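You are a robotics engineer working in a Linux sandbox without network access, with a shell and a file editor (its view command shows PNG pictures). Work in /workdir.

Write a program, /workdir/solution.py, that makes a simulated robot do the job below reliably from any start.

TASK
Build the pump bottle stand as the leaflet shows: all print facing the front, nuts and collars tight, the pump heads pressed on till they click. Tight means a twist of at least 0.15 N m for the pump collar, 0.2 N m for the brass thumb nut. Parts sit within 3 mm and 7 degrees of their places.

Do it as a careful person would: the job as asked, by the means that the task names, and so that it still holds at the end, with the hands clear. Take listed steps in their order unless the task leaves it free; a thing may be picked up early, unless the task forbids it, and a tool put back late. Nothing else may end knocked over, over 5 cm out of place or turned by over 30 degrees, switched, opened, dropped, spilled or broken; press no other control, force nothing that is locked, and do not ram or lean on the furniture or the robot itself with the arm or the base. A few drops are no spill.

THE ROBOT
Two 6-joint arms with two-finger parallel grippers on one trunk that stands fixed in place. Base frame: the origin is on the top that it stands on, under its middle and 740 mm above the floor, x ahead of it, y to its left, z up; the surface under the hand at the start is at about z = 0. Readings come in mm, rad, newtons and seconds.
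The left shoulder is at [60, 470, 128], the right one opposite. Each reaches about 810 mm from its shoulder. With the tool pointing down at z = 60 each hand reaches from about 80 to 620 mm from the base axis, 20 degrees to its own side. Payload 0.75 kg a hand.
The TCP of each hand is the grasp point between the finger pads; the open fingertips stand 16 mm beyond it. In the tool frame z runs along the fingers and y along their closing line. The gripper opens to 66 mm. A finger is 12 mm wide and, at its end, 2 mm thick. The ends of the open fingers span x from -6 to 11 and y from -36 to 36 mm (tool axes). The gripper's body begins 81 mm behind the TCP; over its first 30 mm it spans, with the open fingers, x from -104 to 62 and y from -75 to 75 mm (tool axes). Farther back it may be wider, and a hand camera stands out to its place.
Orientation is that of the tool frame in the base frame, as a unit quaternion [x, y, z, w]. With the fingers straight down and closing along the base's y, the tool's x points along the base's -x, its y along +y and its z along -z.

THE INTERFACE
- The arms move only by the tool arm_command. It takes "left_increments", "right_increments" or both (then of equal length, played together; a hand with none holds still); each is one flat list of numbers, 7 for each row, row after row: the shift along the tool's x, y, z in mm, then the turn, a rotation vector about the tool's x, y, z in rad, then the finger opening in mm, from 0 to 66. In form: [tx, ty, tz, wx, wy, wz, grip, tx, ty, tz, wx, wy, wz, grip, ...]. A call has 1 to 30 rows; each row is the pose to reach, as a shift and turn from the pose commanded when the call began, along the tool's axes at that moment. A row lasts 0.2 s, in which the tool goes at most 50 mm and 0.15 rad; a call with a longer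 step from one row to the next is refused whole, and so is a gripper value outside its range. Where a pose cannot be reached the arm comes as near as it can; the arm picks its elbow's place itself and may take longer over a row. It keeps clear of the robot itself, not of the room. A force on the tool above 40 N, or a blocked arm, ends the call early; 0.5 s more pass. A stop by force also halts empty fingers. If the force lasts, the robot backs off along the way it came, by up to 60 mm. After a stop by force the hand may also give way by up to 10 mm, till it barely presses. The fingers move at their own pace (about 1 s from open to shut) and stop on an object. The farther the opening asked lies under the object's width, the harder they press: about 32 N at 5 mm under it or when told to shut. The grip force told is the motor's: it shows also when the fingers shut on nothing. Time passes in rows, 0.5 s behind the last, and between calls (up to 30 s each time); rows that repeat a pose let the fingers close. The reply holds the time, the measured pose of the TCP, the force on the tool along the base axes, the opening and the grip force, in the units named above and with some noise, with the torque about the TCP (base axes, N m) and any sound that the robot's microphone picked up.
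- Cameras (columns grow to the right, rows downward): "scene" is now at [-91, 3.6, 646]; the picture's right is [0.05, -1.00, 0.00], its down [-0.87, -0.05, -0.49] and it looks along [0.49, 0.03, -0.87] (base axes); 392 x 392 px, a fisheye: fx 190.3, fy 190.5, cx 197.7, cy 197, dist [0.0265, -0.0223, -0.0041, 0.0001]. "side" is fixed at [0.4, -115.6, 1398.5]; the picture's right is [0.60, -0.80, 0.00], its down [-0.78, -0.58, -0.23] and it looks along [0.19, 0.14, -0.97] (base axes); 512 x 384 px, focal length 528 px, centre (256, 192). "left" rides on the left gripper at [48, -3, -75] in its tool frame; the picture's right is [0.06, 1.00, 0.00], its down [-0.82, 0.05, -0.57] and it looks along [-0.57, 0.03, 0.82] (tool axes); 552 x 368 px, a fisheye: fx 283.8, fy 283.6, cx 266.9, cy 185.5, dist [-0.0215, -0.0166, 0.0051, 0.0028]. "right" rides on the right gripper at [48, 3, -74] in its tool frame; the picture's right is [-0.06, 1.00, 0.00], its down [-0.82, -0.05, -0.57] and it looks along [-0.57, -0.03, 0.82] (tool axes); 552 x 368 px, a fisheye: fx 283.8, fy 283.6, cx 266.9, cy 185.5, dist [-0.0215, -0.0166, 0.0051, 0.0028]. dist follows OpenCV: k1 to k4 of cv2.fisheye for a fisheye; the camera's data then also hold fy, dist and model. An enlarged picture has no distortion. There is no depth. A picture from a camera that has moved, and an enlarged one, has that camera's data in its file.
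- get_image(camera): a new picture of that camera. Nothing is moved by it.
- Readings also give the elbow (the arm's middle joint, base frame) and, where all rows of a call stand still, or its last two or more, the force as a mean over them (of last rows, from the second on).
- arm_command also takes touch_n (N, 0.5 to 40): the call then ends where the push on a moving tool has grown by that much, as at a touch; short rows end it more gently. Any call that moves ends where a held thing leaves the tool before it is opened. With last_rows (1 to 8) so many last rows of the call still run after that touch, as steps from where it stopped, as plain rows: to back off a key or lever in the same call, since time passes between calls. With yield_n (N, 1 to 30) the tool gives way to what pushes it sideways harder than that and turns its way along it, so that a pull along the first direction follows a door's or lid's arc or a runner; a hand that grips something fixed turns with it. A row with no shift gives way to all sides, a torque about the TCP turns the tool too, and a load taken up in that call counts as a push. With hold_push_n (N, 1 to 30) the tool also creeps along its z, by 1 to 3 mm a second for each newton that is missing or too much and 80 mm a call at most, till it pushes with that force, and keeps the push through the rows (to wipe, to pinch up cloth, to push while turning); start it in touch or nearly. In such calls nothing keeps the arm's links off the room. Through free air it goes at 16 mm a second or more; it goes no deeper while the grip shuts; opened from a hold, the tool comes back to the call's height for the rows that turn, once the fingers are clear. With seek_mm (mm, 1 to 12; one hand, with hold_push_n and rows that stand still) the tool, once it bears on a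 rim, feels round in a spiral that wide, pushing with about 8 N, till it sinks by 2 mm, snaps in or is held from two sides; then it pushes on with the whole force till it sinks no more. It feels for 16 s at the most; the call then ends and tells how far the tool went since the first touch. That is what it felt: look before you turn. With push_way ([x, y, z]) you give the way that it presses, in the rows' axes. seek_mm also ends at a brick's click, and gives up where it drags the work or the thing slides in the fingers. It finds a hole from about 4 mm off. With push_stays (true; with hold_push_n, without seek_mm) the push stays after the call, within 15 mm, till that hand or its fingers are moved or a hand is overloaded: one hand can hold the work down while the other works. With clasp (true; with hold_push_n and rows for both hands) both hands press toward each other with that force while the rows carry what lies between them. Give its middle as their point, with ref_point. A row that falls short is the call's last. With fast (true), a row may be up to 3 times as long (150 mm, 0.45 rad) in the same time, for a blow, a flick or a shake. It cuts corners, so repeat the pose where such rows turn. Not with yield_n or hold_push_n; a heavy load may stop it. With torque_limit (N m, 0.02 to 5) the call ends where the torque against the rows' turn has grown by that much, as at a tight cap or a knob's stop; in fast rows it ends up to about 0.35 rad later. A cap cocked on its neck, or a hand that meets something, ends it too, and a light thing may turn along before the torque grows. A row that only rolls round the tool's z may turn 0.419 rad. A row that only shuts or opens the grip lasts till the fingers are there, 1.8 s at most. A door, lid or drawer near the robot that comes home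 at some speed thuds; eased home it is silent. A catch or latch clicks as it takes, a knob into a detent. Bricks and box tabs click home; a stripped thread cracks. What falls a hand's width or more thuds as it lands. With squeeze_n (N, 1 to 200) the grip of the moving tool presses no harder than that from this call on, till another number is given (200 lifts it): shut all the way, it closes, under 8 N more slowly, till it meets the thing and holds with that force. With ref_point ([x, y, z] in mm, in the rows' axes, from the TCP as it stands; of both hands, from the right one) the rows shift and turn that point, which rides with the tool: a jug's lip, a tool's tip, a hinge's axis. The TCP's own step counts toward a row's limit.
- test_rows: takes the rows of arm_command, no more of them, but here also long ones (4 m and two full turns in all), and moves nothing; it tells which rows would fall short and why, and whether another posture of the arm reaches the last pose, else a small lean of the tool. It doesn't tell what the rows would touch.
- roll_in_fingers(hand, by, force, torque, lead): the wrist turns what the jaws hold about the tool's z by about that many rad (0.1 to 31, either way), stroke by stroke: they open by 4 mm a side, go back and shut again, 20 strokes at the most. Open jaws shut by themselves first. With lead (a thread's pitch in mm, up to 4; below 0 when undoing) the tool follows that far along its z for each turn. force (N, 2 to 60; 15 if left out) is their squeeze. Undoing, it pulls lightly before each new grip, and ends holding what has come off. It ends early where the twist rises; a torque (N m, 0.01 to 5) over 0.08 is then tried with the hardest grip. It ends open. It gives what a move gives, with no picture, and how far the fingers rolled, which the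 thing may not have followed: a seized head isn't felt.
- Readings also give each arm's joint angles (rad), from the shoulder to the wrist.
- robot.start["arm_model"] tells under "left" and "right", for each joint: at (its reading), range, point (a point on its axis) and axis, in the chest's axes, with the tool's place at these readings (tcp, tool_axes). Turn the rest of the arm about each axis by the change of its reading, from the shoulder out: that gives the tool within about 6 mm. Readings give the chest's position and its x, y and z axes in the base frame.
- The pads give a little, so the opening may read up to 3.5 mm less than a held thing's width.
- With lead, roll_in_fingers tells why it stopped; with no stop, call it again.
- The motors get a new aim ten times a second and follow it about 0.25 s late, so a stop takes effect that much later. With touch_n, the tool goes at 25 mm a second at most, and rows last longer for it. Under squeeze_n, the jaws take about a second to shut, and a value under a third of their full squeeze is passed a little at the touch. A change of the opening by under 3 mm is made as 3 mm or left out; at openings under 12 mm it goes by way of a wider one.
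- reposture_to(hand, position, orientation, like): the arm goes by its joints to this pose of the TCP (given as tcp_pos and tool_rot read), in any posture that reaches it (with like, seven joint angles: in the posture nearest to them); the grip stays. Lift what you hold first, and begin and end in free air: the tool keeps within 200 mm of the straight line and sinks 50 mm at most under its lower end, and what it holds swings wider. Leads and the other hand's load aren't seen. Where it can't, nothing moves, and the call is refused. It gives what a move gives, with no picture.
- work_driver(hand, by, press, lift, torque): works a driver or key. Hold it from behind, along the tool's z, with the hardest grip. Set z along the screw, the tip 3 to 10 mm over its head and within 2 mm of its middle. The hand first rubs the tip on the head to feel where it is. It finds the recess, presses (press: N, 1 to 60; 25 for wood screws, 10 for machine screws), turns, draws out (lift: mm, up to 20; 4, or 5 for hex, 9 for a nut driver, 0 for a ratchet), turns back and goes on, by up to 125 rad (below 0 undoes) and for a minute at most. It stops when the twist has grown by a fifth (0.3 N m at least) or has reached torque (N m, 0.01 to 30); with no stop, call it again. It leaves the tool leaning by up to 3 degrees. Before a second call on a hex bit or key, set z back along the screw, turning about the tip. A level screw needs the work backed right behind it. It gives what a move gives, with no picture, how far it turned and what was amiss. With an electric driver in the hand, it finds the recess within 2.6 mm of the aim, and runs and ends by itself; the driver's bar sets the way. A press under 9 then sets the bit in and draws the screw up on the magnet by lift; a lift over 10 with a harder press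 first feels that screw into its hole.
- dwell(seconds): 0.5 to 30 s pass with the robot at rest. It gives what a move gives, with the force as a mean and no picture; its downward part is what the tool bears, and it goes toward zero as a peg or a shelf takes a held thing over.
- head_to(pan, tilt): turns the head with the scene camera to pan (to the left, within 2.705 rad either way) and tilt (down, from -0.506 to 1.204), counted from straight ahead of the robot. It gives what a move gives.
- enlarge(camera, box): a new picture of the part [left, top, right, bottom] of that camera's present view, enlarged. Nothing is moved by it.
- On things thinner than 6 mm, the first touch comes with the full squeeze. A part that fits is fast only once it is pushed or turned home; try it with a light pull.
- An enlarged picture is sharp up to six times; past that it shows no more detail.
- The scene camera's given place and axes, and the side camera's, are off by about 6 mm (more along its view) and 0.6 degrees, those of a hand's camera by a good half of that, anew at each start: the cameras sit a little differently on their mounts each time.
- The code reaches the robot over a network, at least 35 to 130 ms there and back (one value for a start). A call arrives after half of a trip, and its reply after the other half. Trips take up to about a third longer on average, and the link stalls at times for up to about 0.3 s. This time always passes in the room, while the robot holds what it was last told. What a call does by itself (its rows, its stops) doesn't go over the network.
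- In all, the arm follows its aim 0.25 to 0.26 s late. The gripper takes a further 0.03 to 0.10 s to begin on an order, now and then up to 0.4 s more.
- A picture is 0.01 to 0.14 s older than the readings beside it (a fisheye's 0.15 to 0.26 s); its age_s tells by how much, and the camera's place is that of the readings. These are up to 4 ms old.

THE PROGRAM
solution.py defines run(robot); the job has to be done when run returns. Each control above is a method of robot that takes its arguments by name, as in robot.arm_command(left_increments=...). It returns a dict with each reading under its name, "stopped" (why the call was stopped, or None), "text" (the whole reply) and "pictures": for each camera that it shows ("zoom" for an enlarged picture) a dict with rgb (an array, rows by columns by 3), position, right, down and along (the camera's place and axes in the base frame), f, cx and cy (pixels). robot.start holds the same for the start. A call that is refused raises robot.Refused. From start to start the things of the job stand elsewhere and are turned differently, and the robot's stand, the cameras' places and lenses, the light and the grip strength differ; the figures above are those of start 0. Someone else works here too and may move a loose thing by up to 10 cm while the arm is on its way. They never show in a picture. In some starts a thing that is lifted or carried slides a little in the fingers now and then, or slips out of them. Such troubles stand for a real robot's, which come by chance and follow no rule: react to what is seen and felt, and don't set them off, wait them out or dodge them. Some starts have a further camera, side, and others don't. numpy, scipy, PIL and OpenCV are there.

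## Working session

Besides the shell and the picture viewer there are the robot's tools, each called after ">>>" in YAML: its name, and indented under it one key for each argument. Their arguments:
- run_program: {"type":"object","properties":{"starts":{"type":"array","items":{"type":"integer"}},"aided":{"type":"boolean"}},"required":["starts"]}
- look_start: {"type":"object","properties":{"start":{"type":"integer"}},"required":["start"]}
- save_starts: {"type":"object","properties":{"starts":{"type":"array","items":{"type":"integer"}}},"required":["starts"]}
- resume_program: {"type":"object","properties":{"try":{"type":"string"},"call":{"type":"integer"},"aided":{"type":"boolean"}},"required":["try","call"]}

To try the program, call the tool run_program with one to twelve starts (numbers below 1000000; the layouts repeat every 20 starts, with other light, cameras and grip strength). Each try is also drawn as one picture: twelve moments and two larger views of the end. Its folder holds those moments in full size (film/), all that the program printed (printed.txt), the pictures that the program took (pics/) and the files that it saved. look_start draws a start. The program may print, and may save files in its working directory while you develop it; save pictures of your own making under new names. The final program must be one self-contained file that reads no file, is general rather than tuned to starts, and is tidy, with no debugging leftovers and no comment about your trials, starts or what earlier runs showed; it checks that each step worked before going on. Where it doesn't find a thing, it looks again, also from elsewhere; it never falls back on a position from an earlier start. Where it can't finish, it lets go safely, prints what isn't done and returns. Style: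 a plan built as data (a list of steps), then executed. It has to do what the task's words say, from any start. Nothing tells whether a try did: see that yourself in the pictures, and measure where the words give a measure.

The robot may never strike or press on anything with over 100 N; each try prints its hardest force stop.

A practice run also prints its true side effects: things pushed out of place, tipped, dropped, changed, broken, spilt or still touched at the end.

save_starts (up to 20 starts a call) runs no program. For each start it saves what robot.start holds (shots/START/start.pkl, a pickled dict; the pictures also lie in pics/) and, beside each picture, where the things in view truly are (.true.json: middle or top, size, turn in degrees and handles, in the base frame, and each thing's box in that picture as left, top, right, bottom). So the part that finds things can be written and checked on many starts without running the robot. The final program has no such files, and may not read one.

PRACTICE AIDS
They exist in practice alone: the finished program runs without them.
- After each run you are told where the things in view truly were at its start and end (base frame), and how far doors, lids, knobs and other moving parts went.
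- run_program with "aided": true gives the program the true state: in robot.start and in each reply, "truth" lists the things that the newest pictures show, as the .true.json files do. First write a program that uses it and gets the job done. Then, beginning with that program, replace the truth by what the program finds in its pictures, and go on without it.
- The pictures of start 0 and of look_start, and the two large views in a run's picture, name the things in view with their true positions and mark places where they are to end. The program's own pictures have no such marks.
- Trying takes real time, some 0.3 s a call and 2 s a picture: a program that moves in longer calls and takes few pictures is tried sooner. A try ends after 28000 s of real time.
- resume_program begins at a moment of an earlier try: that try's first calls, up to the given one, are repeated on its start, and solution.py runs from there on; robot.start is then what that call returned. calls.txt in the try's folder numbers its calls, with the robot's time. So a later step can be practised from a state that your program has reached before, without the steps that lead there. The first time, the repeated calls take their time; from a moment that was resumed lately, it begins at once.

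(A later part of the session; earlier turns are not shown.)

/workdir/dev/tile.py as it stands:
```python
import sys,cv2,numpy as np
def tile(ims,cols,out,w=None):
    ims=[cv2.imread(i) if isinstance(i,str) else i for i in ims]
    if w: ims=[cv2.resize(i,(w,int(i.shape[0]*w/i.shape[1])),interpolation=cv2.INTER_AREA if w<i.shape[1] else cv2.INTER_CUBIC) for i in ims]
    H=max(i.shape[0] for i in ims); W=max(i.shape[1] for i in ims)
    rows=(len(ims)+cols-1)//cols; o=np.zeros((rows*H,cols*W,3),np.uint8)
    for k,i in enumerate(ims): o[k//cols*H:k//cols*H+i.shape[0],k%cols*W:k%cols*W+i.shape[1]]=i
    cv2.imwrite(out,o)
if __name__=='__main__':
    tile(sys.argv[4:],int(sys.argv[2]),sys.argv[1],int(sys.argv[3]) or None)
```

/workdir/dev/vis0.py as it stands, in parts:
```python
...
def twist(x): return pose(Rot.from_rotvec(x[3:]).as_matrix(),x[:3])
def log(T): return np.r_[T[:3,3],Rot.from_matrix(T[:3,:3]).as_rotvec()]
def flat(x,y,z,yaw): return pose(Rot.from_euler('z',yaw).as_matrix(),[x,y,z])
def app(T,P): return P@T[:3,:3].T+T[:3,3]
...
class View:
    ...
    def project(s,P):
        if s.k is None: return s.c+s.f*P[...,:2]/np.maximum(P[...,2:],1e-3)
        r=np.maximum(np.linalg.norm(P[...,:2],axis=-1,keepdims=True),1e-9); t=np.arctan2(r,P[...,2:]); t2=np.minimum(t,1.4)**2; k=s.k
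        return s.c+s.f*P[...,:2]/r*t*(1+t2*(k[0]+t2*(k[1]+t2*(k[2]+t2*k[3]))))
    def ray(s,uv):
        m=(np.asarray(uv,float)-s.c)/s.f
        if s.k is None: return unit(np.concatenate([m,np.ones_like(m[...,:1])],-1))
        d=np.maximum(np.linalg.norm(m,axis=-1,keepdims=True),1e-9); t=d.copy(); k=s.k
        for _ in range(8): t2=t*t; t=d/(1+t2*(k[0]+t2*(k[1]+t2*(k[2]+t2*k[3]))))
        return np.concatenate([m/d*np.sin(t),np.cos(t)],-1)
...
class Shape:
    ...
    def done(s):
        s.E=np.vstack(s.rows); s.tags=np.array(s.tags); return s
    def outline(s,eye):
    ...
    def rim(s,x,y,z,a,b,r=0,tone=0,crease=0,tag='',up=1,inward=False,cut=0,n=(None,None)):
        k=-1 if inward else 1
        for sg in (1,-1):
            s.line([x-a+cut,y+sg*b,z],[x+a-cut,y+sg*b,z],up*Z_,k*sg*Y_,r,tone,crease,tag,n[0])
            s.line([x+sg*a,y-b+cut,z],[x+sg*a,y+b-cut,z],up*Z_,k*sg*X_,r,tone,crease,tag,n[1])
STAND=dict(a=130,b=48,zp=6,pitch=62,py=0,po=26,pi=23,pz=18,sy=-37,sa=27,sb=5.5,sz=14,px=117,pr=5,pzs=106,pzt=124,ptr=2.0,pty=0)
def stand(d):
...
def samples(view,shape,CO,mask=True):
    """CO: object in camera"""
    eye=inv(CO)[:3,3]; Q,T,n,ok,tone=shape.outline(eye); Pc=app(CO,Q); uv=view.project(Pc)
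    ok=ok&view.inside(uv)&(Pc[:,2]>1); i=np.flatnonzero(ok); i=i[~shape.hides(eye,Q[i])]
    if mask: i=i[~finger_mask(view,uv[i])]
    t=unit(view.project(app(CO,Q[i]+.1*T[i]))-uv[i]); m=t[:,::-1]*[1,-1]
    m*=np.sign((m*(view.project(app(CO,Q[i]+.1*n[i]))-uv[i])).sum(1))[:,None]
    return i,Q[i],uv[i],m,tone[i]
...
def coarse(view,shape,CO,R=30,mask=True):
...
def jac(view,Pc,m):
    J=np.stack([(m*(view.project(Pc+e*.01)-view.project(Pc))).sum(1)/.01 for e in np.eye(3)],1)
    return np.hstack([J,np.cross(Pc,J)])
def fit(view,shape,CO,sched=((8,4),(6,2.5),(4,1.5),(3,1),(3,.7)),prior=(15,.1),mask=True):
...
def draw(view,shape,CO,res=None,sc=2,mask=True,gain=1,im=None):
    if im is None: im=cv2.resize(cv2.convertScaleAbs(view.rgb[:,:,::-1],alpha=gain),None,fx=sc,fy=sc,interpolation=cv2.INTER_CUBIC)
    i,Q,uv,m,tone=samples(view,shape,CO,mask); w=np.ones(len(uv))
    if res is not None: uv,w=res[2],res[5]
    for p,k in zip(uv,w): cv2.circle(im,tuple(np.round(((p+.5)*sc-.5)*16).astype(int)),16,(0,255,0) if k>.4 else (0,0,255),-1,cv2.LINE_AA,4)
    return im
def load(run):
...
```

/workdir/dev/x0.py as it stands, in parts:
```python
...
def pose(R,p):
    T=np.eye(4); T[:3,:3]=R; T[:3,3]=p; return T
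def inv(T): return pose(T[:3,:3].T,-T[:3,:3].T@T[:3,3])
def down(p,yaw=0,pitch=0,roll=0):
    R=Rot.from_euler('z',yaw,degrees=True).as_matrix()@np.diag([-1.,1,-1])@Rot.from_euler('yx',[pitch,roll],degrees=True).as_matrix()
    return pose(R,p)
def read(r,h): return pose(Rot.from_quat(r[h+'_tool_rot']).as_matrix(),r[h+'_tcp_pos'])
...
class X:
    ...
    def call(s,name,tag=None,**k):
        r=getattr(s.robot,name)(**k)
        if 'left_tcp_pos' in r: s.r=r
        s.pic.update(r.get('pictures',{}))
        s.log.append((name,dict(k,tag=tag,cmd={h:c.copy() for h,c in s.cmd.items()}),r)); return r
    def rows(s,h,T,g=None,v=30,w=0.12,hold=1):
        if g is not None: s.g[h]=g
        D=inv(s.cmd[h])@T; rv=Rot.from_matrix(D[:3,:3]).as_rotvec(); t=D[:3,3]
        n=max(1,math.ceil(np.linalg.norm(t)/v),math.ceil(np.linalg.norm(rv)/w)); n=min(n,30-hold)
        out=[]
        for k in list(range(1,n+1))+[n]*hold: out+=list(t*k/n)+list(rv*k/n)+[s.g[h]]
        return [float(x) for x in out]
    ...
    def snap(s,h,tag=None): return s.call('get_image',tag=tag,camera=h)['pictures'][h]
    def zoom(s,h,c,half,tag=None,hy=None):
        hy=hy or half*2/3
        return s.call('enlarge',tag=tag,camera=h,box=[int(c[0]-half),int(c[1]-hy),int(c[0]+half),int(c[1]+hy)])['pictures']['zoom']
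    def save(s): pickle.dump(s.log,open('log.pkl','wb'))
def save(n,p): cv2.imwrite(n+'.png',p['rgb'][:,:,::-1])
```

View /workdir/pics/t.png

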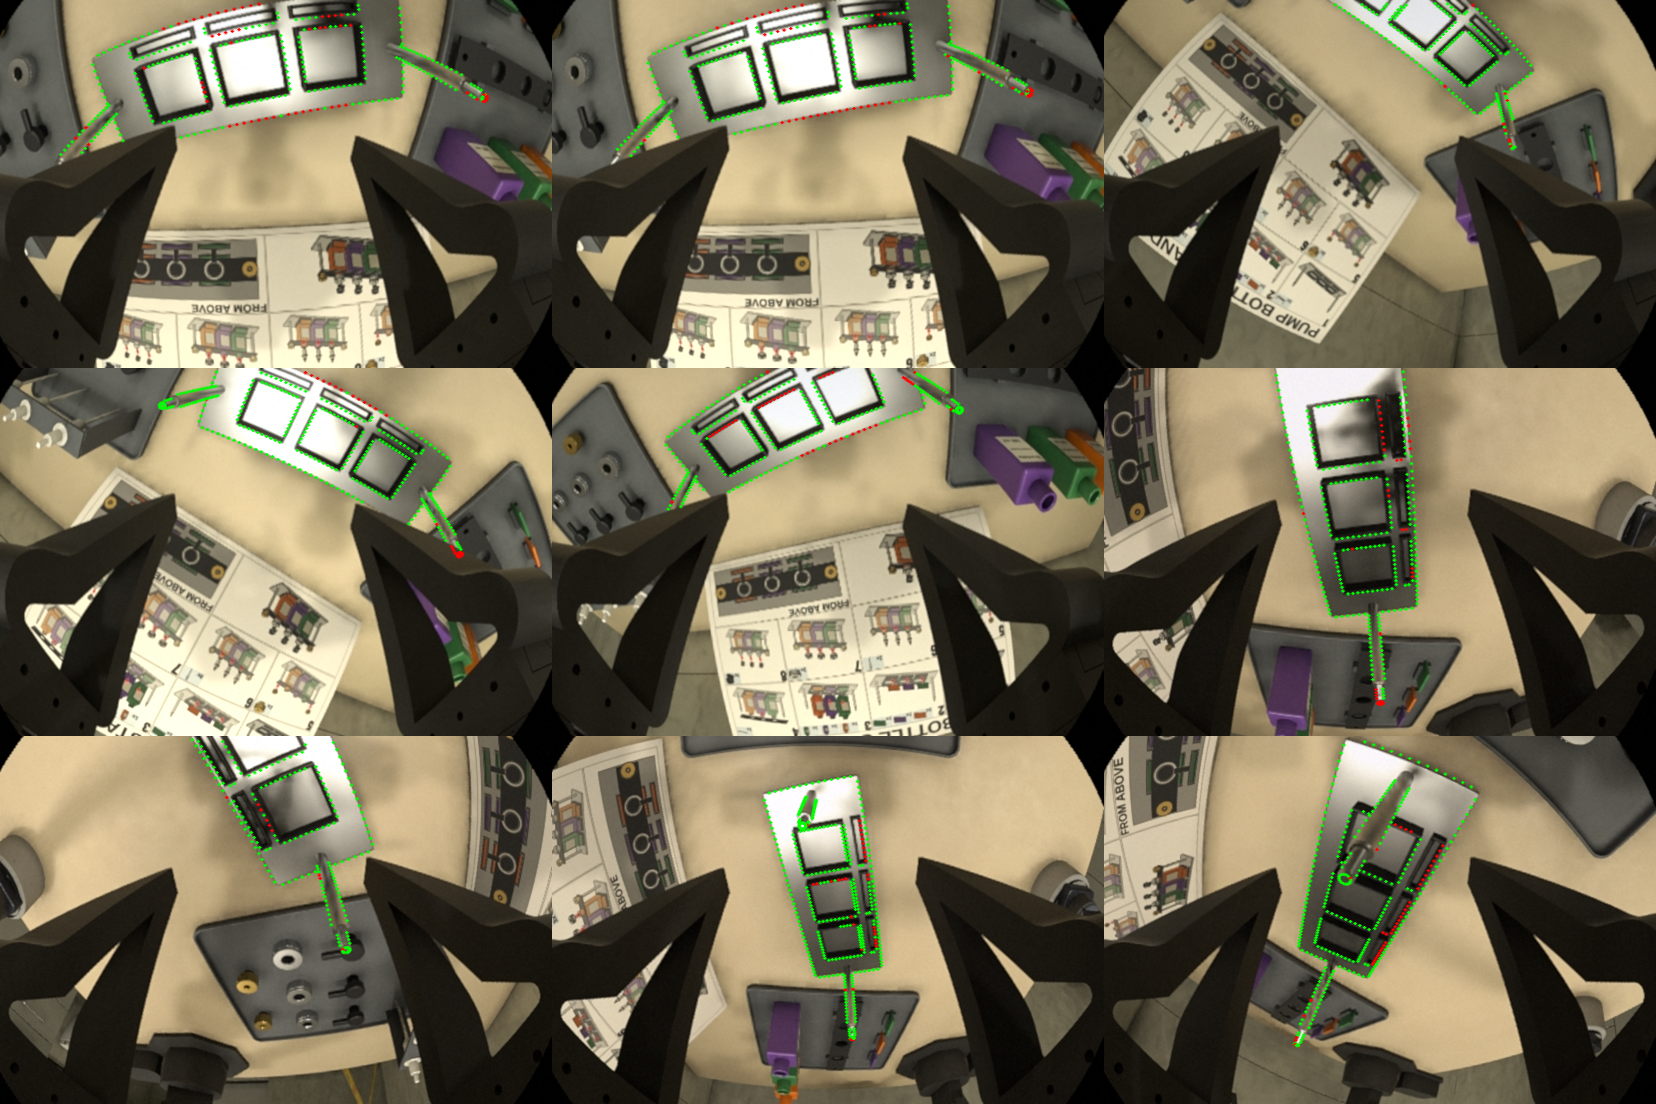

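```bash
cd /workdir/dev; cat > ba.py <<'E'
from vis0 import *
def bundle(items,make,d,free,iters=6,sig=.7,R=3,intr=False,prior=(15,.1),verbose=True,mask=True,pw=1/9):
    """items: list of dict(view,CO); refines dims d[free] and poses"""
    d=dict(d); extra=np.zeros(4)
    for it in range(iters):
        S=make(d); Sd=[make({**d,k:d[k]+.02}) for k in free]
        n=len(free)+(4 if intr else 0); A=np.eye(n)*pw; b=np.zeros(n); rs=[]; ws=[]
        for I in items:
            v=I['view']; I['CO'],H,res=fit(v,S,I['CO'],((R,sig),),mask=mask,prior=I.get('prior',prior))
            if res is None: continue
            I['H']=H; I['res']=res; CO=I['CO']; i,Q,uv,m,r,w=res; eye=inv(CO)[:3,3]; u0=v.project(app(CO,Q))
            J=jac(v,app(CO,Q),m); K=np.stack([(m*(v.project(app(CO,s.outline(eye)[0][i]))-u0)).sum(1)/.02 for s in Sd],1)
            if intr:
                tone=S.outline(eye)[4][i]
                K=np.c_[K,(m*(u0-v.c)).sum(1)/100,m,tone]
            pr=I.get('prior',prior); L=np.diag([pr[0]**-2]*3+[pr[1]**-2]*3)*sig**2
            W=w[:,None]; Hi=np.linalg.inv(J.T@(J*W)+L); B=K.T@(J*W)
            A+=K.T@(K*W)-B@Hi@B.T; b+=K.T@(w*r)-B@Hi@(J.T@(w*r)); rs.append(r); ws.append(w)
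        x=np.linalg.solve(A,b)*1.3
        for k,dx in zip(free,x): d[k]+=dx
        r=np.concatenate(rs); w=np.concatenate(ws)
        if verbose and it in(0,iters-1): print(it,'rms',np.sqrt((w*r*r).sum()/w.sum()).round(3),'w',w.mean().round(3),{k:round(float(d[k]),2) for k in free},x[len(free):].round(2))
    if verbose: print('sd',{k:round(float(s),2) for k,s in zip(free,np.sqrt(np.diag(np.linalg.inv(A)))*.4)})
    return d
E
cat > f2.py <<'E'
from ba import *
S=stand(STAND); items=[]
for run,lim in(('005_start7',185),('005_start3',180)):
  for d in load(run):
    if d['tag'] in('roll','rand','low') and d['idx']<lim:
        v=View(d['pic']); t=d['truth']; O=flat(*t['centre'][:2],0,np.radians(t['yaw'])); CO=inv(v.T)@O
        if len(samples(v,S,CO)[0])<120: continue
        CO=coarse(v,S,CO); CO,H,res=fit(v,S,CO)
        if res is not None and res[5].mean()>.5 and len(res[0])>150: items.append(dict(view=v,CO=CO,d=d,run=run,O=O))
print(len(items))
d=dict(STAND,ch=2)
free='zp pitch py po pi pz sy sa sb sz px pr pzt ptr pty ch'.split()
d=bundle(items,stand,d,free,8,sig=1)
d=bundle(items,stand,d,free+['b'],6,sig=.6)
d=bundle(items,stand,d,free+['b'],2,sig=.6,intr=True)
pickle.dump((d,[{k:v for k,v in I.items() if k!='view'} for I in items]),open('/workdir/pics/stand_items.pkl','wb'))
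E
time python3 f2.py
```

```text
129
0 rms 0.651 w 0.716 {'zp': 6.04, 'pitch': 62.51, 'py': 0.32, 'po': 25.89, 'pi': 22.47, 'pz': 19.06, 'sy': -38.27, 'sa': 26.24, 'sb': 5.38, 'sz': 14.11, 'px': 118.18, 'pr': 4.85, 'pzt': 123.61, 'ptr': 2.01, 'pty': 0.09, 'ch': 2.03} []
7 rms 0.427 w 0.759 {'zp': 7.55, 'pitch': 62.64, 'py': 0.17, 'po': 26.03, 'pi': 22.8, 'pz': 20.34, 'sy': -38.5, 'sa': 26.63, 'sb': 5.54, 'sz': 14.99, 'px': 118.92, 'pr': 4.88, 'pzt': 124.35, 'ptr': 2.11, 'pty': -0.01, 'ch': -0.07} []
sd {'zp': 0.08, 'pitch': 0.01, 'py': 0.01, 'po': 0.01, 'pi': 0.01, 'pz': 0.07, 'sy': 0.01, 'sa': 0.02, 'sb': 0.01, 'sz': 0.07, 'px': 0.02, 'pr': 0.01, 'pzt': 0.08, 'ptr': 0.01, 'pty': 0.02, 'ch': 0.04}
0 rms 0.381 w 0.701 {'zp': 7.67, 'pitch': 62.52, 'py': 0.15, 'po': 25.95, 'pi': 22.74, 'pz': 20.61, 'sy': -38.32, 'sa': 26.6, 'sb': 5.5, 'sz': 14.89, 'px': 118.83, 'pr': 4.93, 'pzt': 124.04, 'ptr': 2.04, 'pty': 0.0, 'ch': 0.38, 'b': 47.8} []
5 rms 0.351 w 0.703 {'zp': 9.82, 'pitch': 62.62, 'py': 0.17, 'po': 25.84, 'pi': 22.72, 'pz': 22.65, 'sy': -38.31, 'sa': 26.69, 'sb': 5.47, 'sz': 16.36, 'px': 119.14, 'pr': 4.95, 'pzt': 125.47, 'ptr': 1.89, 'pty': 0.04, 'ch': 1.26, 'b': 47.5} []
sd {'zp': 0.02, 'pitch': 0.01, 'py': 0.01, 'po': 0.01, 'pi': 0.01, 'pz': 0.03, 'sy': 0.01, 'sa': 0.02, 'sb': 0.01, 'sz': 0.04, 'px': 0.02, 'pr': 0.01, 'pzt': 0.03, 'ptr': 0.01, 'pty': 0.02, 'ch': 0.04, 'b': 0.01}
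0 rms 0.348 w 0.705 {'zp': 10.49, 'pitch': 62.68, 'py': 0.18, 'po': 25.86, 'pi': 22.73, 'pz': 23.21, 'sy': -38.34, 'sa': 26.74, 'sb': 5.49, 'sz': 16.85, 'px': 119.29, 'pr': 4.96, 'pzt': 126.08, 'ptr': 1.91, 'pty': 0.06, 'ch': 1.32, 'b': 47.47} [ 0.08  0.98 -0.1   0.01]
1 rms 0.347 w 0.704 {'zp': 10.69, 'pitch': 62.7, 'py': 0.18, 'po': 25.84, 'pi': 22.76, 'pz': 23.34, 'sy': -38.35, 'sa': 26.72, 'sb': 5.47, 'sz': 16.98, 'px': 119.32, 'pr': 4.96, 'pzt': 126.26, 'ptr': 1.91, 'pty': 0.07, 'ch': 1.36, 'b': 47.45} [ 0.06  1.01 -0.17 -0.02]
sd {'zp': 0.08, 'pitch': 0.01, 'py': 0.01, 'po': 0.02, 'pi': 0.02, 'pz': 0.07, 'sy': 0.01, 'sa': 0.03, 'sb': 0.02, 'sz': 0.07, 'px': 0.03, 'pr': 0.01, 'pzt': 0.07, 'ptr': 0.01, 'pty': 0.02, 'ch': 0.04, 'b': 0.01}
real	0m36.007s
user	0m48.179s
sys	0m0.867s
```

```bash
cd /workdir/dev; cat > f3.py <<'E'
from ba import *
from tile import tile
d,items=pickle.load(open('/workdir/pics/stand_items.pkl','rb'))
for I in items: I['view']=View(I['d']['pic'])
dz=d['pzt']-124
for k in ('zp','pz','sz','pzt'): d[k]-=dz
for I in items: I['CO']=I['CO']@flat(0,0,dz,0)
d['b']=48; d['r']=.5
import vis0
def stand2(d):
    s=Shape(); n=(40,14); r=d['r']
    s.rim(0,0,d['zp']-r,d['a']-r,d['b']-r,r=r,tag='plate',n=n,cut=2)
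    s.rim(0,0,r+d['z0'],d['a']-r,d['b']-r,r=r,up=-1,tag='foot',n=n,cut=2)
    t=stand(d); keep=~np.isin(t.tags,['plate','foot']); s.rows.append(t.E[keep]); s.tags+=list(t.tags[keep]); s.boxes=t.boxes; s.cyls=t.cyls
    return s.done()
d['z0']=0
free='zp pitch py po pi pz sy sa sb sz px pr ptr pty ch r z0'.split()
d=bundle(items,stand2,d,free,8,sig=.6)
S=stand2(d)
import collections
acc=collections.defaultdict(list)
for I in items:
    i,Q,uv,m,r,w=I['res']; E=S.E[i]
    for tag,e,rr,ww in zip(S.tags[i],E,r,w): acc[(str(tag),tuple(int(x) for x in np.round(e[9:11])) if tag!='tip' else ())].append((rr,ww))
for k in sorted(acc):
    a=np.array(acc[k]); print(k,len(a),'w %.2f mean %.2f sd %.2f'%(a[:,1].mean(),np.average(a[:,0],weights=a[:,1]),np.sqrt(np.average(a[:,0]**2,weights=a[:,1]))))
pickle.dump((d,[{k:v for k,v in I.items() if k!='view'} for I in items]),open('/workdir/pics/stand_items2.pkl','wb'))
O=flat(307,-96,0,np.radians(-93)); ims=[]
for e in load('004_start2'):
    if e['tag'] in('a6','a7','a8','a9','a11'):
        v=View(e['pic']); CO=coarse(v,S,inv(v.T)@O); CO,H,res=fit(v,S,CO); print(e['tag'],res[5].mean())
    if e['tag'] in('slot_top','slot_side','slot_end','post_top','post_side'):
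        v=View(e['pic']); im=draw(v,S,CO,sc=1,mask=False,gain=1.8)
        ims.append(im)
tile(ims,3,'/workdir/pics/t.png')
E
time python3 f3.py
```

```text
0 rms 0.362 w 0.698 {'zp': 9.62, 'pitch': 62.62, 'py': 0.17, 'po': 25.87, 'pi': 22.76, 'pz': 21.03, 'sy': -38.35, 'sa': 26.72, 'sb': 5.49, 'sz': 14.62, 'px': 119.08, 'pr': 4.95, 'ptr': 1.9, 'pty': -0.01, 'ch': 1.06, 'r': 3.06, 'z0': -2.99} []
7 rms 0.355 w 0.706 {'zp': 10.19, 'pitch': 62.86, 'py': 0.14, 'po': 26.0, 'pi': 22.9, 'pz': 20.14, 'sy': -38.51, 'sa': 26.9, 'sb': 5.5, 'sz': 13.88, 'px': 119.48, 'pr': 4.97, 'ptr': 1.92, 'pty': -0.07, 'ch': 0.52, 'r': 4.18, 'z0': -5.27} []
sd {'zp': 0.13, 'pitch': 0.01, 'py': 0.01, 'po': 0.01, 'pi': 0.01, 'pz': 0.04, 'sy': 0.01, 'sa': 0.02, 'sb': 0.01, 'sz': 0.05, 'px': 0.03, 'pr': 0.01, 'ptr': 0.01, 'pty': 0.02, 'ch': 0.04, 'r': 0.23, 'z0': 0.2}
('foot', (-1, 0)) 105 w 0.78 mean 0.03 sd 0.30
('foot', (0, -1)) 1565 w 0.69 mean -0.04 sd 0.45
('foot', (0, 1)) 331 w 0.68 mean -0.14 sd 0.52
('foot', (1, 0)) 290 w 0.72 mean 0.16 sd 0.34
('inner', (-1, 0)) 1682 w 0.74 mean 0.08 sd 0.30
('inner', (0, -1)) 710 w 0.74 mean -0.01 sd 0.26
('inner', (0, 1)) 1929 w 0.74 mean -0.03 sd 0.22
('inner', (1, 0)) 1340 w 0.78 mean -0.00 sd 0.19
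('plate', (-1, 0)) 497 w 0.76 mean -0.02 sd 0.33
('plate', (0, -1)) 940 w 0.69 mean -0.08 sd 0.50
('plate', (0, 1)) 1050 w 0.68 mean -0.12 sd 0.50
('plate', (1, 0)) 282 w 0.73 mean -0.22 sd 0.35
('pocket', (-1, 0)) 1956 w 0.67 mean -0.02 sd 0.39
('pocket', (0, -1)) 1362 w 0.59 mean -0.11 sd 0.41
('pocket', (0, 1)) 2743 w 0.79 mean 0.01 sd 0.22
('pocket', (1, 0)) 1692 w 0.77 mean 0.09 sd 0.25
('post', (0, 0)) 5274 w 0.71 mean -0.01 sd 0.35
('slot', (-1, 0)) 389 w 0.72 mean 0.03 sd 0.38
('slot', (0, -1)) 1870 w 0.68 mean 0.02 sd 0.38
('slot', (0, 1)) 1654 w 0.74 mean -0.01 sd 0.32
('slot', (1, 0)) 325 w 0.76 mean 0.01 sd 0.28
('stud', (0, 0)) 1093 w 0.57 mean -0.03 sd 0.54
('tip', ()) 2079 w 0.59 mean -0.00 sd 0.47
a6 0.7691688337967486
a7 0.7321793894334321
a8 0.6505188613836071
a9 0.5586945028400353
a11 0.7666916770363617
real	0m14.555s
user	0m14.268s
sys	0m0.558s
```

View /workdir/pics/t.png

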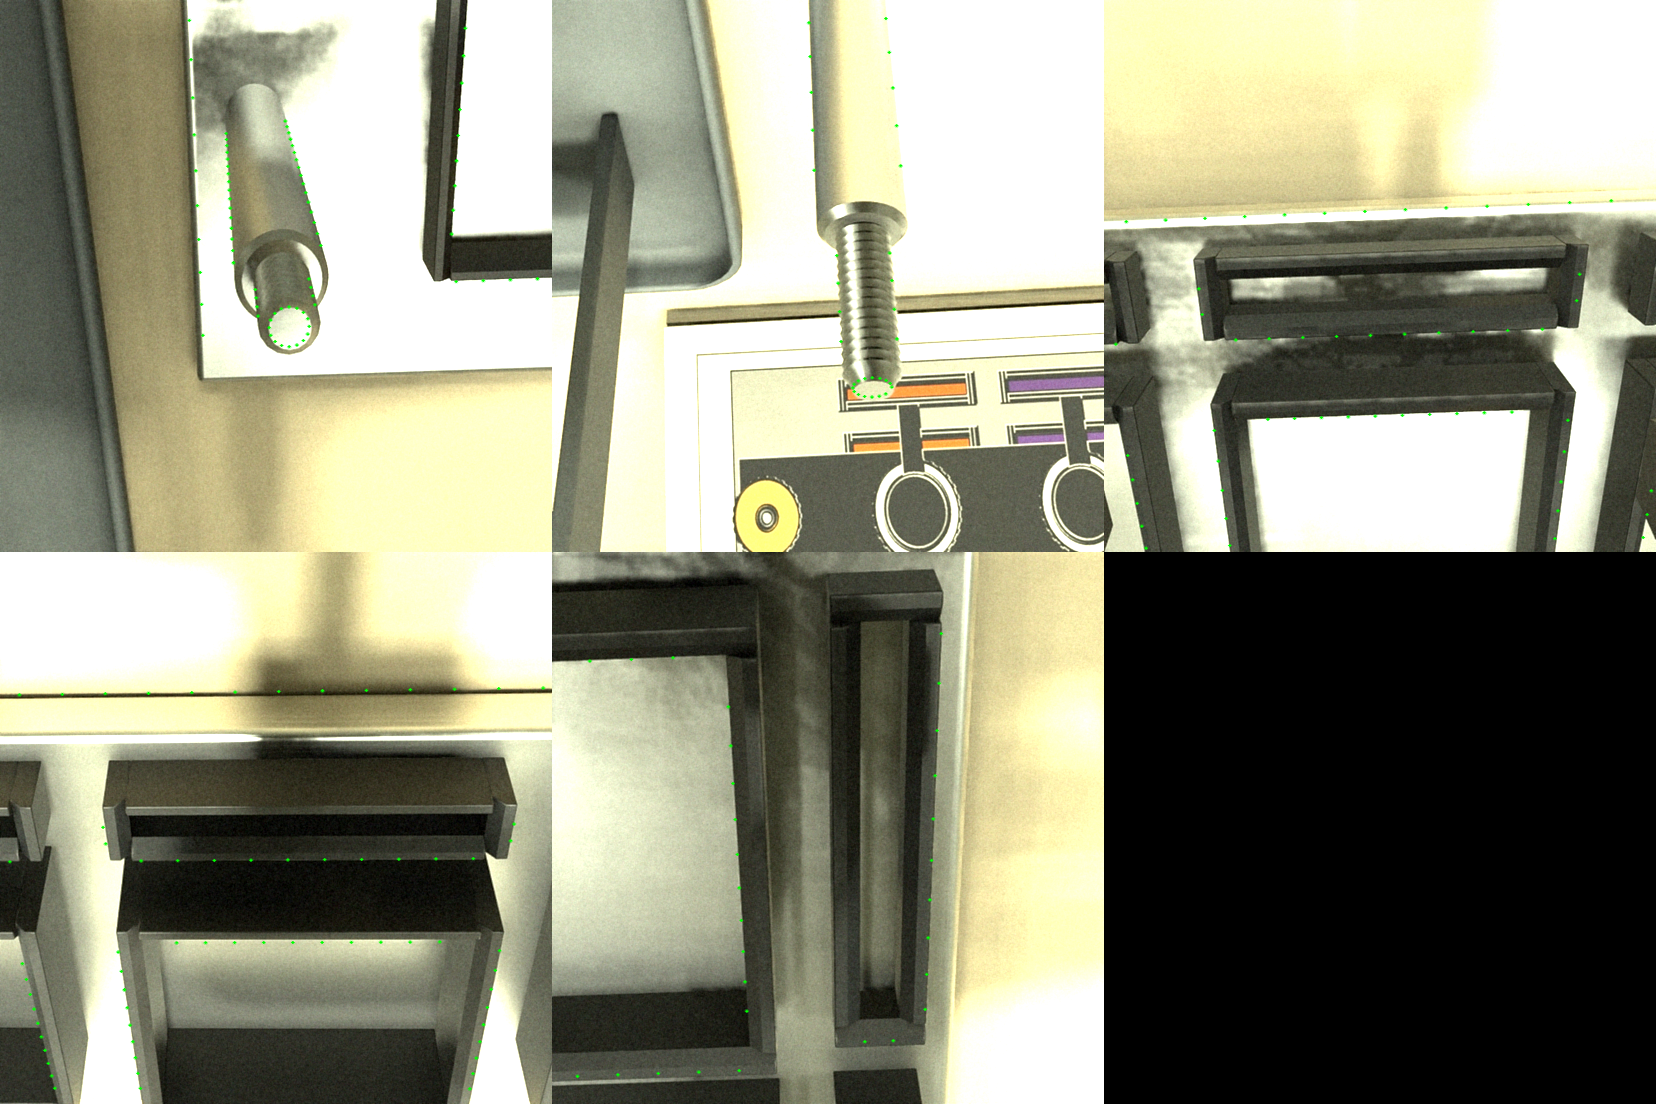

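```bash
cd /workdir/dev; cat > f4.py <<'E'
from ba import *
d,items=pickle.load(open('/workdir/pics/stand_items2.pkl','rb'))
k=62/d['pitch']
for I in items:
    I['view']=View(I['d']['pic']); I['CO'][:3,3]*=k
def stand3(d):
    s=Shape(); n=(40,14)
    s.rim(0,0,d['zp'],d['a'],d['b'],tag='plate',n=n,cut=2,crease=1)
    t=stand(d); keep=~np.isin(t.tags,['plate','foot']); s.rows.append(t.E[keep]); s.tags+=list(t.tags[keep]); s.boxes=t.boxes[1:]; s.cyls=t.cyls
    return s.done()
d=dict(a=129,b=47.5,zp=8,pitch=62,py=0,po=25.6,pi=22.6,pz=20,sy=-38,sa=26.5,sb=5.5,sz=14,px=118,pr=5,pzs=108,pzt=124,ptr=1.9,pty=0,ch=1.5)
for I in items: I['CO']=fit(I['view'],stand3(d),I['CO'])[0]
free='a b zp py po pi pz sy sa sb sz px pr ptr pty ch'.split()
d=bundle(items,stand3,d,free,8,sig=.6)
d=bundle(items,stand3,d,free,1,sig=.6,intr=True)
pickle.dump((d,[{k:v for k,v in I.items() if k!='view'} for I in items]),open('/workdir/pics/stand_items3.pkl','wb'))
E
python3 f4.py
cat > kin.py <<'E'
from vis0 import *
AX=np.array([[0,0,1],[0,1,0],[0,1,0],[0,0,1],[0,1,0],[0,0,1.]])
def chain(side):
    sg=1 if side=='left' else -1; o=np.array([60,470.*sg,128])
    pts=o+np.array([[0,0,0],[0,0,0],[59.55,0,300],[59.55,0,500],[59.55,0,600],[59.55,0,704.7]])
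    ax=AX.copy(); ax[[0,3,5]]*=np.array([-sg,-sg,-sg])[:,None]
    return pts,ax,pose(np.eye(3),o+[59.55,0,799.7])
def fk(side,q):
    pts,ax,M=chain(side); T=np.eye(4); W=[]; Ts=[]
    for p,a,t in zip(pts,ax,q):
        w=T[:3,:3]@a; W.append(np.r_[np.cross(app(T,p),w),w])
        R=Rot.from_rotvec(a*t).as_matrix(); T=T@pose(R,p-R@p); Ts.append(T)
    return T@M,np.array(W).T,Ts
def ik(side,T,q):
    q=np.array(q,float)
    for _ in range(20):
        F,W,_=fk(side,q); e=log(T@inv(F)); e[:3]=T[:3,3]-F[:3,3]; J=W.copy(); J[:3]+=np.cross(W[3:].T,F[:3,3]).T
        q+=np.linalg.solve(J,e)
        if abs(e).max()<1e-7: break
    return q
def q6(r,h): return np.delete(r[h+'_joint angles'],2)
def mount(side):
    sg=1 if side=='left' else -1
    u,_,vt=np.linalg.svd(np.array([[.0597*sg,.9982,0],[-.8166,.0489*sg,-.5751],[-.5741,.0343*sg,.8181]]).T)
    return pose(u@vt,[48.3,-2.9*sg,-75.2])
if __name__=='__main__':
    for run in('005_start3','005_start7'):
      for h in('left','right'):
        E=[log(inv(read(d['r'],h))@fk(h,q6(d['r'],h))[0]) for d in load(run)]; print(np.mean(E,0).round(4),np.std(E,0).round(4))
E
python3 kin.py
```

```text
0 rms 0.4 w 0.686 {'a': 128.57, 'b': 47.21, 'zp': 8.55, 'py': 0.09, 'po': 25.62, 'pi': 22.49, 'pz': 21.12, 'sy': -38.02, 'sa': 26.42, 'sb': 5.4, 'sz': 15.04, 'px': 117.79, 'pr': 4.9, 'ptr': 1.86, 'pty': -0.04, 'ch': 0.82} []
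7 rms 0.339 w 0.707 {'a': 128.74, 'b': 46.96, 'zp': 9.01, 'py': 0.19, 'po': 25.58, 'pi': 22.49, 'pz': 22.05, 'sy': -37.92, 'sa': 26.43, 'sb': 5.42, 'sz': 15.85, 'px': 117.94, 'pr': 4.91, 'ptr': 1.88, 'pty': 0.12, 'ch': 1.25} []
sd {'a': 0.02, 'b': 0.01, 'zp': 0.04, 'py': 0.01, 'po': 0.01, 'pi': 0.01, 'pz': 0.04, 'sy': 0.01, 'sa': 0.02, 'sb': 0.01, 'sz': 0.05, 'px': 0.02, 'pr': 0.01, 'ptr': 0.01, 'pty': 0.02, 'ch': 0.04}
0 rms 0.34 w 0.707 {'a': 128.73, 'b': 46.96, 'zp': 9.01, 'py': 0.19, 'po': 25.63, 'pi': 22.45, 'pz': 22.08, 'sy': -37.92, 'sa': 26.48, 'sb': 5.46, 'sz': 15.88, 'px': 117.95, 'pr': 4.91, 'ptr': 1.88, 'pty': 0.13, 'ch': 1.24} [ 0.07  1.63 -0.09  0.06]
sd {'a': 0.02, 'b': 0.01, 'zp': 0.04, 'py': 0.01, 'po': 0.02, 'pi': 0.02, 'pz': 0.04, 'sy': 0.01, 'sa': 0.03, 'sb': 0.02, 'sz': 0.05, 'px': 0.02, 'pr': 0.01, 'ptr': 0.01, 'pty': 0.02, 'ch': 0.04}
[ 2.630e-02 -6.960e-02 -1.402e-01 -1.000e-04  2.000e-04  9.000e-04] [0.2499 0.2665 0.3154 0.0008 0.0016 0.0009]
[-5.240e-02  1.241e-01 -9.490e-02  1.000e-04  1.000e-04 -1.000e-03] [0.1924 0.2327 0.2931 0.001  0.0013 0.0011]
[-0.0037  0.1467 -0.0399 -0.0008  0.0002  0.0006] [0.2358 0.2938 0.3068 0.0014 0.0013 0.001 ]
[ 0.075  -0.0063  0.014  -0.      0.001  -0.0008] [0.2249 0.1775 0.2335 0.0011 0.0009 0.001 ]
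```

```bash
cd /workdir/dev; cat > f5.py <<'E'
from vis0 import *
def cmp(w,z):
    H,W=z.rgb.shape[:2]; uv=np.stack(np.meshgrid(np.arange(W),np.arange(H)),-1).astype(float)
    m=w.project(z.ray(uv)).astype(np.float32)
    A=cv2.remap(w.lin.mean(2),m[...,0],m[...,1],cv2.INTER_CUBIC); sc=z.f[0]/w.f[0]
    B=cv2.GaussianBlur(z.lin.mean(2),(0,0),.5*sc)
    A=np.sqrt(np.maximum(A,0));B=np.sqrt(B); out=[]
    for y in range(10,H-100,90):
        for x in range(10,W-100,90):
            a=A[y:y+90,x:x+90]; b=B[y:y+90,x:x+90]
            gy,gx=np.gradient(cv2.GaussianBlur(b,(0,0),2)); ev=np.linalg.eigvalsh([[np.mean(gx*gx),np.mean(gx*gy)],[np.mean(gx*gy),np.mean(gy*gy)]])
            if ev[0]<3e-5: continue
            try: cc,M=cv2.findTransformECC(b,a,np.eye(2,3,dtype=np.float32),cv2.MOTION_TRANSLATION,(3,50,1e-5),None,5)
            except cv2.error: continue
            if cc>.98: out.append(np.r_[m[y+45,x+45],(m[y+45,x+45+1]-m[y+45,x+45])*M[0,2]+(m[y+46,x+45]-m[y+45,x+45])*M[1,2]])
    return out
for run in('005_start3','005_start7','004_start2'):
  for h in('left','right'):
    o=[]
    for d in load(run):
        if d['hand']!=h: continue
        if not d['zoom']: w=View(d['pic'])
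        else: o+=cmp(w,View(d['pic']))
    o=np.array(o); u=(o[:,:2]-w.c)/w.f
    A=np.zeros((len(o),2,3)); A[:,0,0]=1; A[:,1,1]=1; A[:,:,2]=u; A=A.reshape(-1,3); b=o[:,2:].ravel()
    x=np.linalg.lstsq(A,b,rcond=None)[0]; print(run,h,len(o),'dcx,dcy,df',x.round(2),'res',np.std(A@x-b).round(2))
E
python3 f5.py
```

```text
005_start3 left 31 dcx,dcy,df [-0.37 -0.08 -0.07] res 0.17
005_start3 right 30 dcx,dcy,df [-0.24 -0.16  0.06] res 0.09
005_start7 left 29 dcx,dcy,df [-0.3  -0.06 -0.3 ] res 0.15
005_start7 right 17 dcx,dcy,df [-0.21 -0.14  0.09] res 0.11
004_start2 left 6 dcx,dcy,df [-0.22 -0.08 -0.23] res 0.13
004_start2 right 20 dcx,dcy,df [-0.1  -0.05  0.36] res 0.23
```

```bash
cd /workdir/dev; cat > f6.py <<'E'
from ba import *
from kin import *
from scipy.optimize import least_squares
d,items=pickle.load(open('/workdir/pics/stand_items3.pkl','rb'))
def stand3(d):
    s=Shape(); n=(40,14)
    s.rim(0,0,d['zp'],d['a'],d['b'],tag='plate',n=n,cut=2,crease=1)
    t=stand(d); keep=~np.isin(t.tags,['plate','foot']); s.rows.append(t.E[keep]); s.tags+=list(t.tags[keep]); s.boxes=t.boxes[1:]; s.cyls=t.cyls
    return s.done()
for I in items: I['view']=View(I['d']['pic'])
for run in('005_start3','005_start7'):
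  for h in('left','right'):
    its=[I for I in items if I['run']==run and I['d']['hand']==h]
    print(run,h); bundle(its,stand3,d,['ch'],1,sig=.6,intr=True)
for I in items:
    h=I['d']['hand']; I['q']=ik(h,I['view'].T@inv(mount(h)),q6(I['d']['r'],h)); I['C']=inv(I['CO'])
    dq=I['q']-q6(I['d']['r'],h)
pickle.dump([{k:v for k,v in I.items() if k in('q','C','H','run','O')}|dict(hand=I['d']['hand'],tag=I['d']['tag'],r={k:v for k,v in I['d']['r'].items() if k not in('pictures','text','truth')}) for I in items],open('/workdir/pics/kin_items.pkl','wb'))
E
python3 f6.py
cat > f7.py <<'E'
from kin import *
from scipy.optimize import least_squares
np.set_printoptions(precision=2,suppress=True,linewidth=170)
items=pickle.load(open('/workdir/pics/kin_items.pkl','rb'))
def grav(h,q):
    F,W,Ts=fk(h,q); pts,_,_=chain(h); o=pts[0]
    coms=[(1,o+[20,0,206],.8),(2,o+[59.55,0,405],.32),(3,o+[59.55,0,550],.41),(4,o+[59.55,0,646],.12),(5,o+[59.55-8,0,725],.62)]
    t=np.zeros(6)
    for j,c,m in coms:
        P=app(Ts[j],c); f=np.array([0,0,-9.81*m]); t[:j+1]+=(W[:3,:j+1].T@f+W[3:,:j+1].T@np.cross(P,f))/1000
    return t
for I in items: I['g']=grav(I['hand'],I['q']); I['F']=fk(I['hand'],I['q'])
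def model(name,x,I):
    h=I['hand']; q=I['q']; M=mount(h)@twist(x[:6]*[1,1,1,.01,.01,.01]); dq=x[6:12]*.01; B=np.eye(4); k=12
    if 'g' in name: dq=dq+x[k:k+6]*.01*I['g']; k+=6
    if 's' in name: dq=dq+x[k:k+6]*.01*(q-[1,.3,1.3,0,1.5,1]); k+=6
    if 'e' in name: dq=dq+x[k:k+6]*.01*np.sin(q)+x[k+6:k+12]*.01*np.cos(q); k+=12
    if 'b' in name: c=pose(np.eye(3),chain(h)[0][0]); B=c@twist(x[k:k+6]*[1,1,1,.01,.01,.01])@inv(c); k+=6
    return B@fk(h,q+dq)[0]@M
for run in('005_start3','005_start7'):
  for h in('left','right'):
    its=[I for I in items if I['run']==run and I['hand']==h]; print(run,h,len(its))
    for name in('','g','s','b','gb','gsb'):
        n=12+6*len(name)+6*('e' in name)
        def res(x,raw=False):
            O=its[0]['O']@flat(x[-3],x[-2],0,x[-1]*.01); out=[];E=[]
            for I in its:
                e=log(inv(O@I['C'])@model(name,x,I)); E.append(e)
                S=np.linalg.inv(I['H'])*9+np.diag([.15**2]*3+[.001**2]*3); out.append(np.linalg.solve(np.linalg.cholesky(S),e))
            if raw: return np.array(E),np.array(out)
            return np.r_[np.ravel(out),x[:3]/3,x[3:6]/.5,x[6:-3]/5,x[-3:]/[.4,.4,.6]]
        r=least_squares(res,np.zeros(n+3),loss='soft_l1',f_scale=2,max_nfev=12); E,o=res(r.x,True)
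        print(f'{name:4}',(np.median(abs(E),0)*1.48*[1,1,1,57,57,57]),'chi',np.sqrt(np.median(o**2)*2.2).round(2),r.x if name in('','gb') else '')
E
time python3 f7.py
```

```text
005_start3 left
0 rms 0.303 w 0.737 {'ch': 1.35} [-0.02  1.33  0.28  0.07]
sd {'ch': 0.05}
005_start3 right
0 rms 0.367 w 0.691 {'ch': 1.14} [0.15 1.96 1.19 0.06]
sd {'ch': 0.04}
005_start7 left
0 rms 0.333 w 0.716 {'ch': 1.27} [0.22 2.21 0.32 0.  ]
sd {'ch': 0.05}
005_start7 right
0 rms 0.366 w 0.681 {'ch': 1.22} [ 0.04  0.75 -2.82  0.12]
sd {'ch': 0.04}
005_start3 left 36
     [1.17 1.65 0.58 0.37 0.23 0.18] chi 0.82 [-0.18  1.07 -0.81  0.57 -0.23  0.09  1.99  0.78 -0.62 -5.13 -1.12  4.62 -0.59 -0.09 -1.04]
g    [1.27 1.7  0.64 0.35 0.24 0.19] chi 0.76 
s    [1.06 1.72 0.54 0.32 0.24 0.16] chi 0.8 
b    [0.98 1.66 0.64 0.39 0.2  0.16] chi 0.77 
gb   [0.99 1.7  0.62 0.37 0.27 0.18] chi 0.72 [-0.38  0.93 -0.8   0.56 -0.07 -0.09  0.62  2.7   0.58 -4.84 -1.16  4.45  0.   -0.08 -0.4  -0.15  0.42  2.06 -2.91 -1.42  0.67 -0.91 -0.83 -0.62 -0.01  0.02 -0.22]
gsb  [0.89 1.58 0.54 0.37 0.21 0.15] chi 0.65 
005_start3 right 29
     [1.11 1.83 0.9  0.37 0.25 0.19] chi 1.04 [-0.08 -2.13  0.96 -0.03 -0.04 -0.02 -1.99  0.14 -0.36 -0.36  4.67  0.5   4.28 -0.62 -2.35]
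g    [1.17 1.74 0.5  0.48 0.27 0.17] chi 1.0 
s    [1.07 1.44 0.81 0.49 0.27 0.21] chi 0.98 
b    [0.92 1.59 0.73 0.44 0.3  0.19] chi 0.78 
gb   [1.18 1.43 0.61 0.5  0.3  0.19] chi 0.88 [ 0.01 -0.89 -1.02 -0.04 -0.1  -0.06 -0.14  1.61  3.92 -0.38  5.26  0.5  -0.   -0.05 -1.43 -0.59  1.09  0.93  8.42  0.74 -4.07  0.96 -0.24 -0.14 -0.05 -0.07 -0.63]
gsb  [1.07 1.25 0.65 0.4  0.24 0.22] chi 1.0 
005_start7 left 36
     [1.23 1.45 0.52 0.29 0.23 0.17] chi 0.92 [ 1.11  0.42 -1.33  0.33 -0.13 -0.07  1.74  0.94 -1.4  -5.75  1.27 -3.86 -0.91 -0.3   0.72]
g    [1.07 1.59 0.74 0.27 0.23 0.19] chi 1.09 
s    [1.17 1.31 0.57 0.26 0.2  0.13] chi 0.84 
b    [1.18 1.61 0.54 0.3  0.21 0.17] chi 0.86 
gb   [1.19 1.61 0.71 0.28 0.23 0.18] chi 1.02 [ 0.97  0.45 -1.74  0.27 -0.11 -0.05  1.18  1.36  5.14 -5.56  1.25 -3.66  0.   -0.07 -1.81 -0.54  1.57  1.29  3.87  0.66 -0.97  0.01 -0.16 -1.18 -0.   -0.02  0.28]
gsb  [1.08 1.24 0.75 0.26 0.23 0.19] chi 0.97 
005_start7 right 28
     [1.02 0.78 1.05 0.25 0.22 0.14] chi 0.8 [-0.23 -0.08  6.47 -0.25 -0.66 -0.39 -2.19  0.35 -0.38  1.78  4.52  1.75  4.04 -1.72 -0.6 ]
g    [1.12 0.83 1.   0.25 0.24 0.17] chi 0.76 
s    [0.88 1.06 0.72 0.19 0.17 0.13] chi 0.67 
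b    [0.77 0.94 1.18 0.25 0.23 0.15] chi 0.87 
gb   [0.65 0.78 0.96 0.16 0.19 0.14] chi 0.69 [-0.15  0.91  5.14 -0.19 -0.71 -0.41 -0.8   0.94 -0.4   1.5   5.17  1.86 -0.    0.01 -0.05  0.   -0.54  0.8   3.82  3.91 -4.17  1.09 -0.25 -0.79  0.02 -0.03 -0.1 ]
gsb  [0.7  0.9  0.72 0.16 0.16 0.13] chi 0.65 
real	1m22.221s
user	1m21.085s
sys	0m0.032s
```

```bash
cd /workdir; cat >> dev/kin.py <<'E'
from x0 import X,down
class XJ(X):
    def __init__(s,robot):
        X.__init__(s,robot); s.qc={h:ik(h,s.cmd[h],q6(s.r,h)) for h in s.cmd}
    def path(s,h,qs,g=None,**k):
        if g is not None: s.g[h]=g
        rows=[]; B=inv(s.cmd[h])
        for q in qs: rows+=list(log(B@fk(h,q)[0]))+[s.g[h]]
        s.qc[h]=np.array(qs[-1]); s.cmd[h]=fk(h,qs[-1])[0]
        r=s.call('arm_command',**{h+'_increments':[float(v) for v in rows]},**k)
        if r['stopped'] or 'near as' in r['text']: print('STOP',r['stopped'],r['text'][-500:])
        return r
    def goq(s,h,q,g=None,hold=1,v=30,**k):
        q0=s.qc[h]; n=max(1,math.ceil(np.linalg.norm(fk(h,q)[0][:3,3]-s.cmd[h][:3,3])/v),math.ceil(abs(q-q0).sum()/.14)); n=min(n,30-hold)
        return s.path(h,[q0+(q-q0)*i/n for i in list(range(1,n+1))+[n]*hold],g,**k)
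    def goT(s,h,T,g=None,hold=1,**k):
        q=s.qc[h].copy()
        q=ik(h,T,q); q[5]=(q[5]+np.pi)%(2*np.pi)-np.pi
        return s.goq(h,q,g,hold,**k)
E
python3 - <<'E'
import re
s=open('/workdir/dev/kin.py').read()
i=s.index("if __name__"); j=s.index("from x0 import X,down")
open('/workdir/dev/kin.py','w').write(s[:i]+s[j:])
E
cat > solution.py <<'E'
import sys; sys.path.insert(0,'/workdir/dev')
from kin import *
def run(robot):
    x=XJ(robot)
    st=[t for t in robot.start['truth'] if t['name']=='bottle stand'][0]
    C=np.array(st['centre']); 
    try:
        x.goT('left',down([280,350,280])); x.goT('right',down([280,-380,280]))
        h='left'
        x.goT(h,down([C[0],C[1],230])); x.goT(h,down([C[0]-40,C[1],90]),hold=4); q0=x.qc[h].copy()
        x.snap(h,tag='ref')
        for j,a in enumerate([.008,.02,.012,.012,.012,.012]):
            for k in [1,2,3,2,1,0,-1,-2,-3,-2,-1,0]:
                q=q0.copy(); q[j]+=a*k; x.goq(h,q,hold=3); x.zoom(h,(276,138),138,tag=f'j{j}',hy=138)
        # creep
        q=q0.copy(); q[1]+=.05; x.goq(h,q); x.goq(h,q0)
        for t in (1,2,4,8,16): x.call('dwell',seconds=t,tag='creep')
        # random joint steps
        rng=np.random.default_rng(0)
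        x.goT(h,down([C[0]-40,C[1],190]),hold=2); q0=x.qc[h].copy()
        for k in range(40):
            x.goq(h,q0+rng.normal(size=6)*[.01,.03,.015,.01,.01,.01],hold=int(rng.integers(0,4)),tag='step')
        x.goT(h,down([280,350,280]))
        h='right'
        x.goT(h,down([C[0]-40,C[1],190]),hold=2); q0=x.qc[h].copy()
        for k in range(40):
            x.goq(h,q0+rng.normal(size=6)*[.01,.03,.015,.01,.01,.01],hold=int(rng.integers(0,4)),tag='step')
    finally: x.save()
E
```

```text
(no output)
```

>>> run_program:
  starts: [14]
  aided: true

```text
start 14: the program crashed; ended at 8 s after 3 calls; force stops 0; side effects: none; picture: runs/006_start14/film.png
truly, at the start (base frame, mm): bottle stand middle [342.0, 13.0, 62.0], turned -99.0 degrees; shampoo bottle middle [425.0, 325.0, 65.0], turned -90.0 degrees; shampoo sign middle [250.0, 255.0, 17.0], turned -90.0 degrees; pump body middle [440.0, -200.0, 72.0], turned -90.0 degrees; conditioner bottle middle [425.0, 241.0, 65.0], turned -90.0 degrees; conditioner sign middle [250.0, 395.0, 17.0], turned -90.0 degrees; pump body middle [440.0, -270.0, 72.0], turned -90.0 degrees; body wash bottle middle [425.0, 409.0, 65.0], turned -90.0 degrees; body wash sign middle [250.0, 325.0, 17.0], turned -90.0 degrees; pump body middle [440.0, -340.0, 72.0], turned -90.0 degrees; locking bar middle [325.0, 325.0, 18.0], turned -90.0 degrees; pump collar middle [309.0, -214.0, 13.0], turned -104.0 degrees; pump head middle [364.0, -200.0, 17.0], turned -90.0 degrees; pump collar middle [305.0, -270.0, 13.0], turned -90.0 degrees; pump head middle [364.0, -270.0, 17.0], turned -90.0 degrees; pump collar middle [305.0, -340.0, 13.0], turned -90.0 degrees
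truly, at the end (base frame, mm): bottle stand middle [342.0, 13.0, 62.0], turned -99.0 degrees; shampoo bottle middle [425.0, 325.0, 65.0], turned -90.0 degrees; shampoo sign middle [250.0, 255.0, 17.0], turned -90.0 degrees; pump body middle [440.0, -200.0, 72.0], turned -90.0 degrees; conditioner bottle middle [425.0, 241.0, 65.0], turned -90.0 degrees; conditioner sign middle [250.0, 395.0, 17.0], turned -90.0 degrees; pump body middle [440.0, -270.0, 72.0], turned -90.0 degrees; body wash bottle middle [425.0, 409.0, 65.0], turned -90.0 degrees; body wash sign middle [250.0, 325.0, 17.0], turned -90.0 degrees; pump body middle [440.0, -340.0, 72.0], turned -90.0 degrees; locking bar middle [325.0, 325.0, 18.0], turned -90.0 degrees; pump collar middle [309.0, -214.0, 13.0], turned -104.0 degrees; pump head middle [364.0, -200.0, 17.0], turned -90.0 degrees; pump collar middle [305.0, -270.0, 13.0], turned -90.0 degrees; pump head middle [364.0, -270.0, 17.0], turned -90.0 degrees; pump collar middle [305.0, -340.0, 13.0], turned -90.0 degrees
Traceback (most recent call last):
  File "solution.py", line 10, in run
    x.goT(h,down([C[0],C[1],230])); x.goT(h,down([C[0]-40,C[1],90]),hold=4); q0=x.qc[h].copy()
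    ~~~~~^^^^^^^^^^^^^^^^^^^^^^^^^
  File "/workdir/dev/kin.py", line 44, in goT
    return s.goq(h,q,g,hold,**k)
           ~~~~~^^^^^^^^^^^^^^^^
  File "/workdir/dev/kin.py", line 40, in goq
    return s.path(h,[q0+(q-q0)*i/n for i in list(range(1,n+1))+[n]*hold],g,**k)
           ~~~~~~^^^^^^^^^^^^^^^^^^^^^^^^^^^^^^^^^^^^^^^^^^^^^^^^^^^^^^^^^^^^^^
  File "/workdir/dev/kin.py", line 35, in path
    r=s.call('arm_command',**{h+'_increments':[float(v) for v in rows]},**k)
  File "/workdir/dev/x0.py", line 22, in call
    r=getattr(s.robot,name)(**k)
Refused: row 1 steps farther than a row can; nothing moved
```

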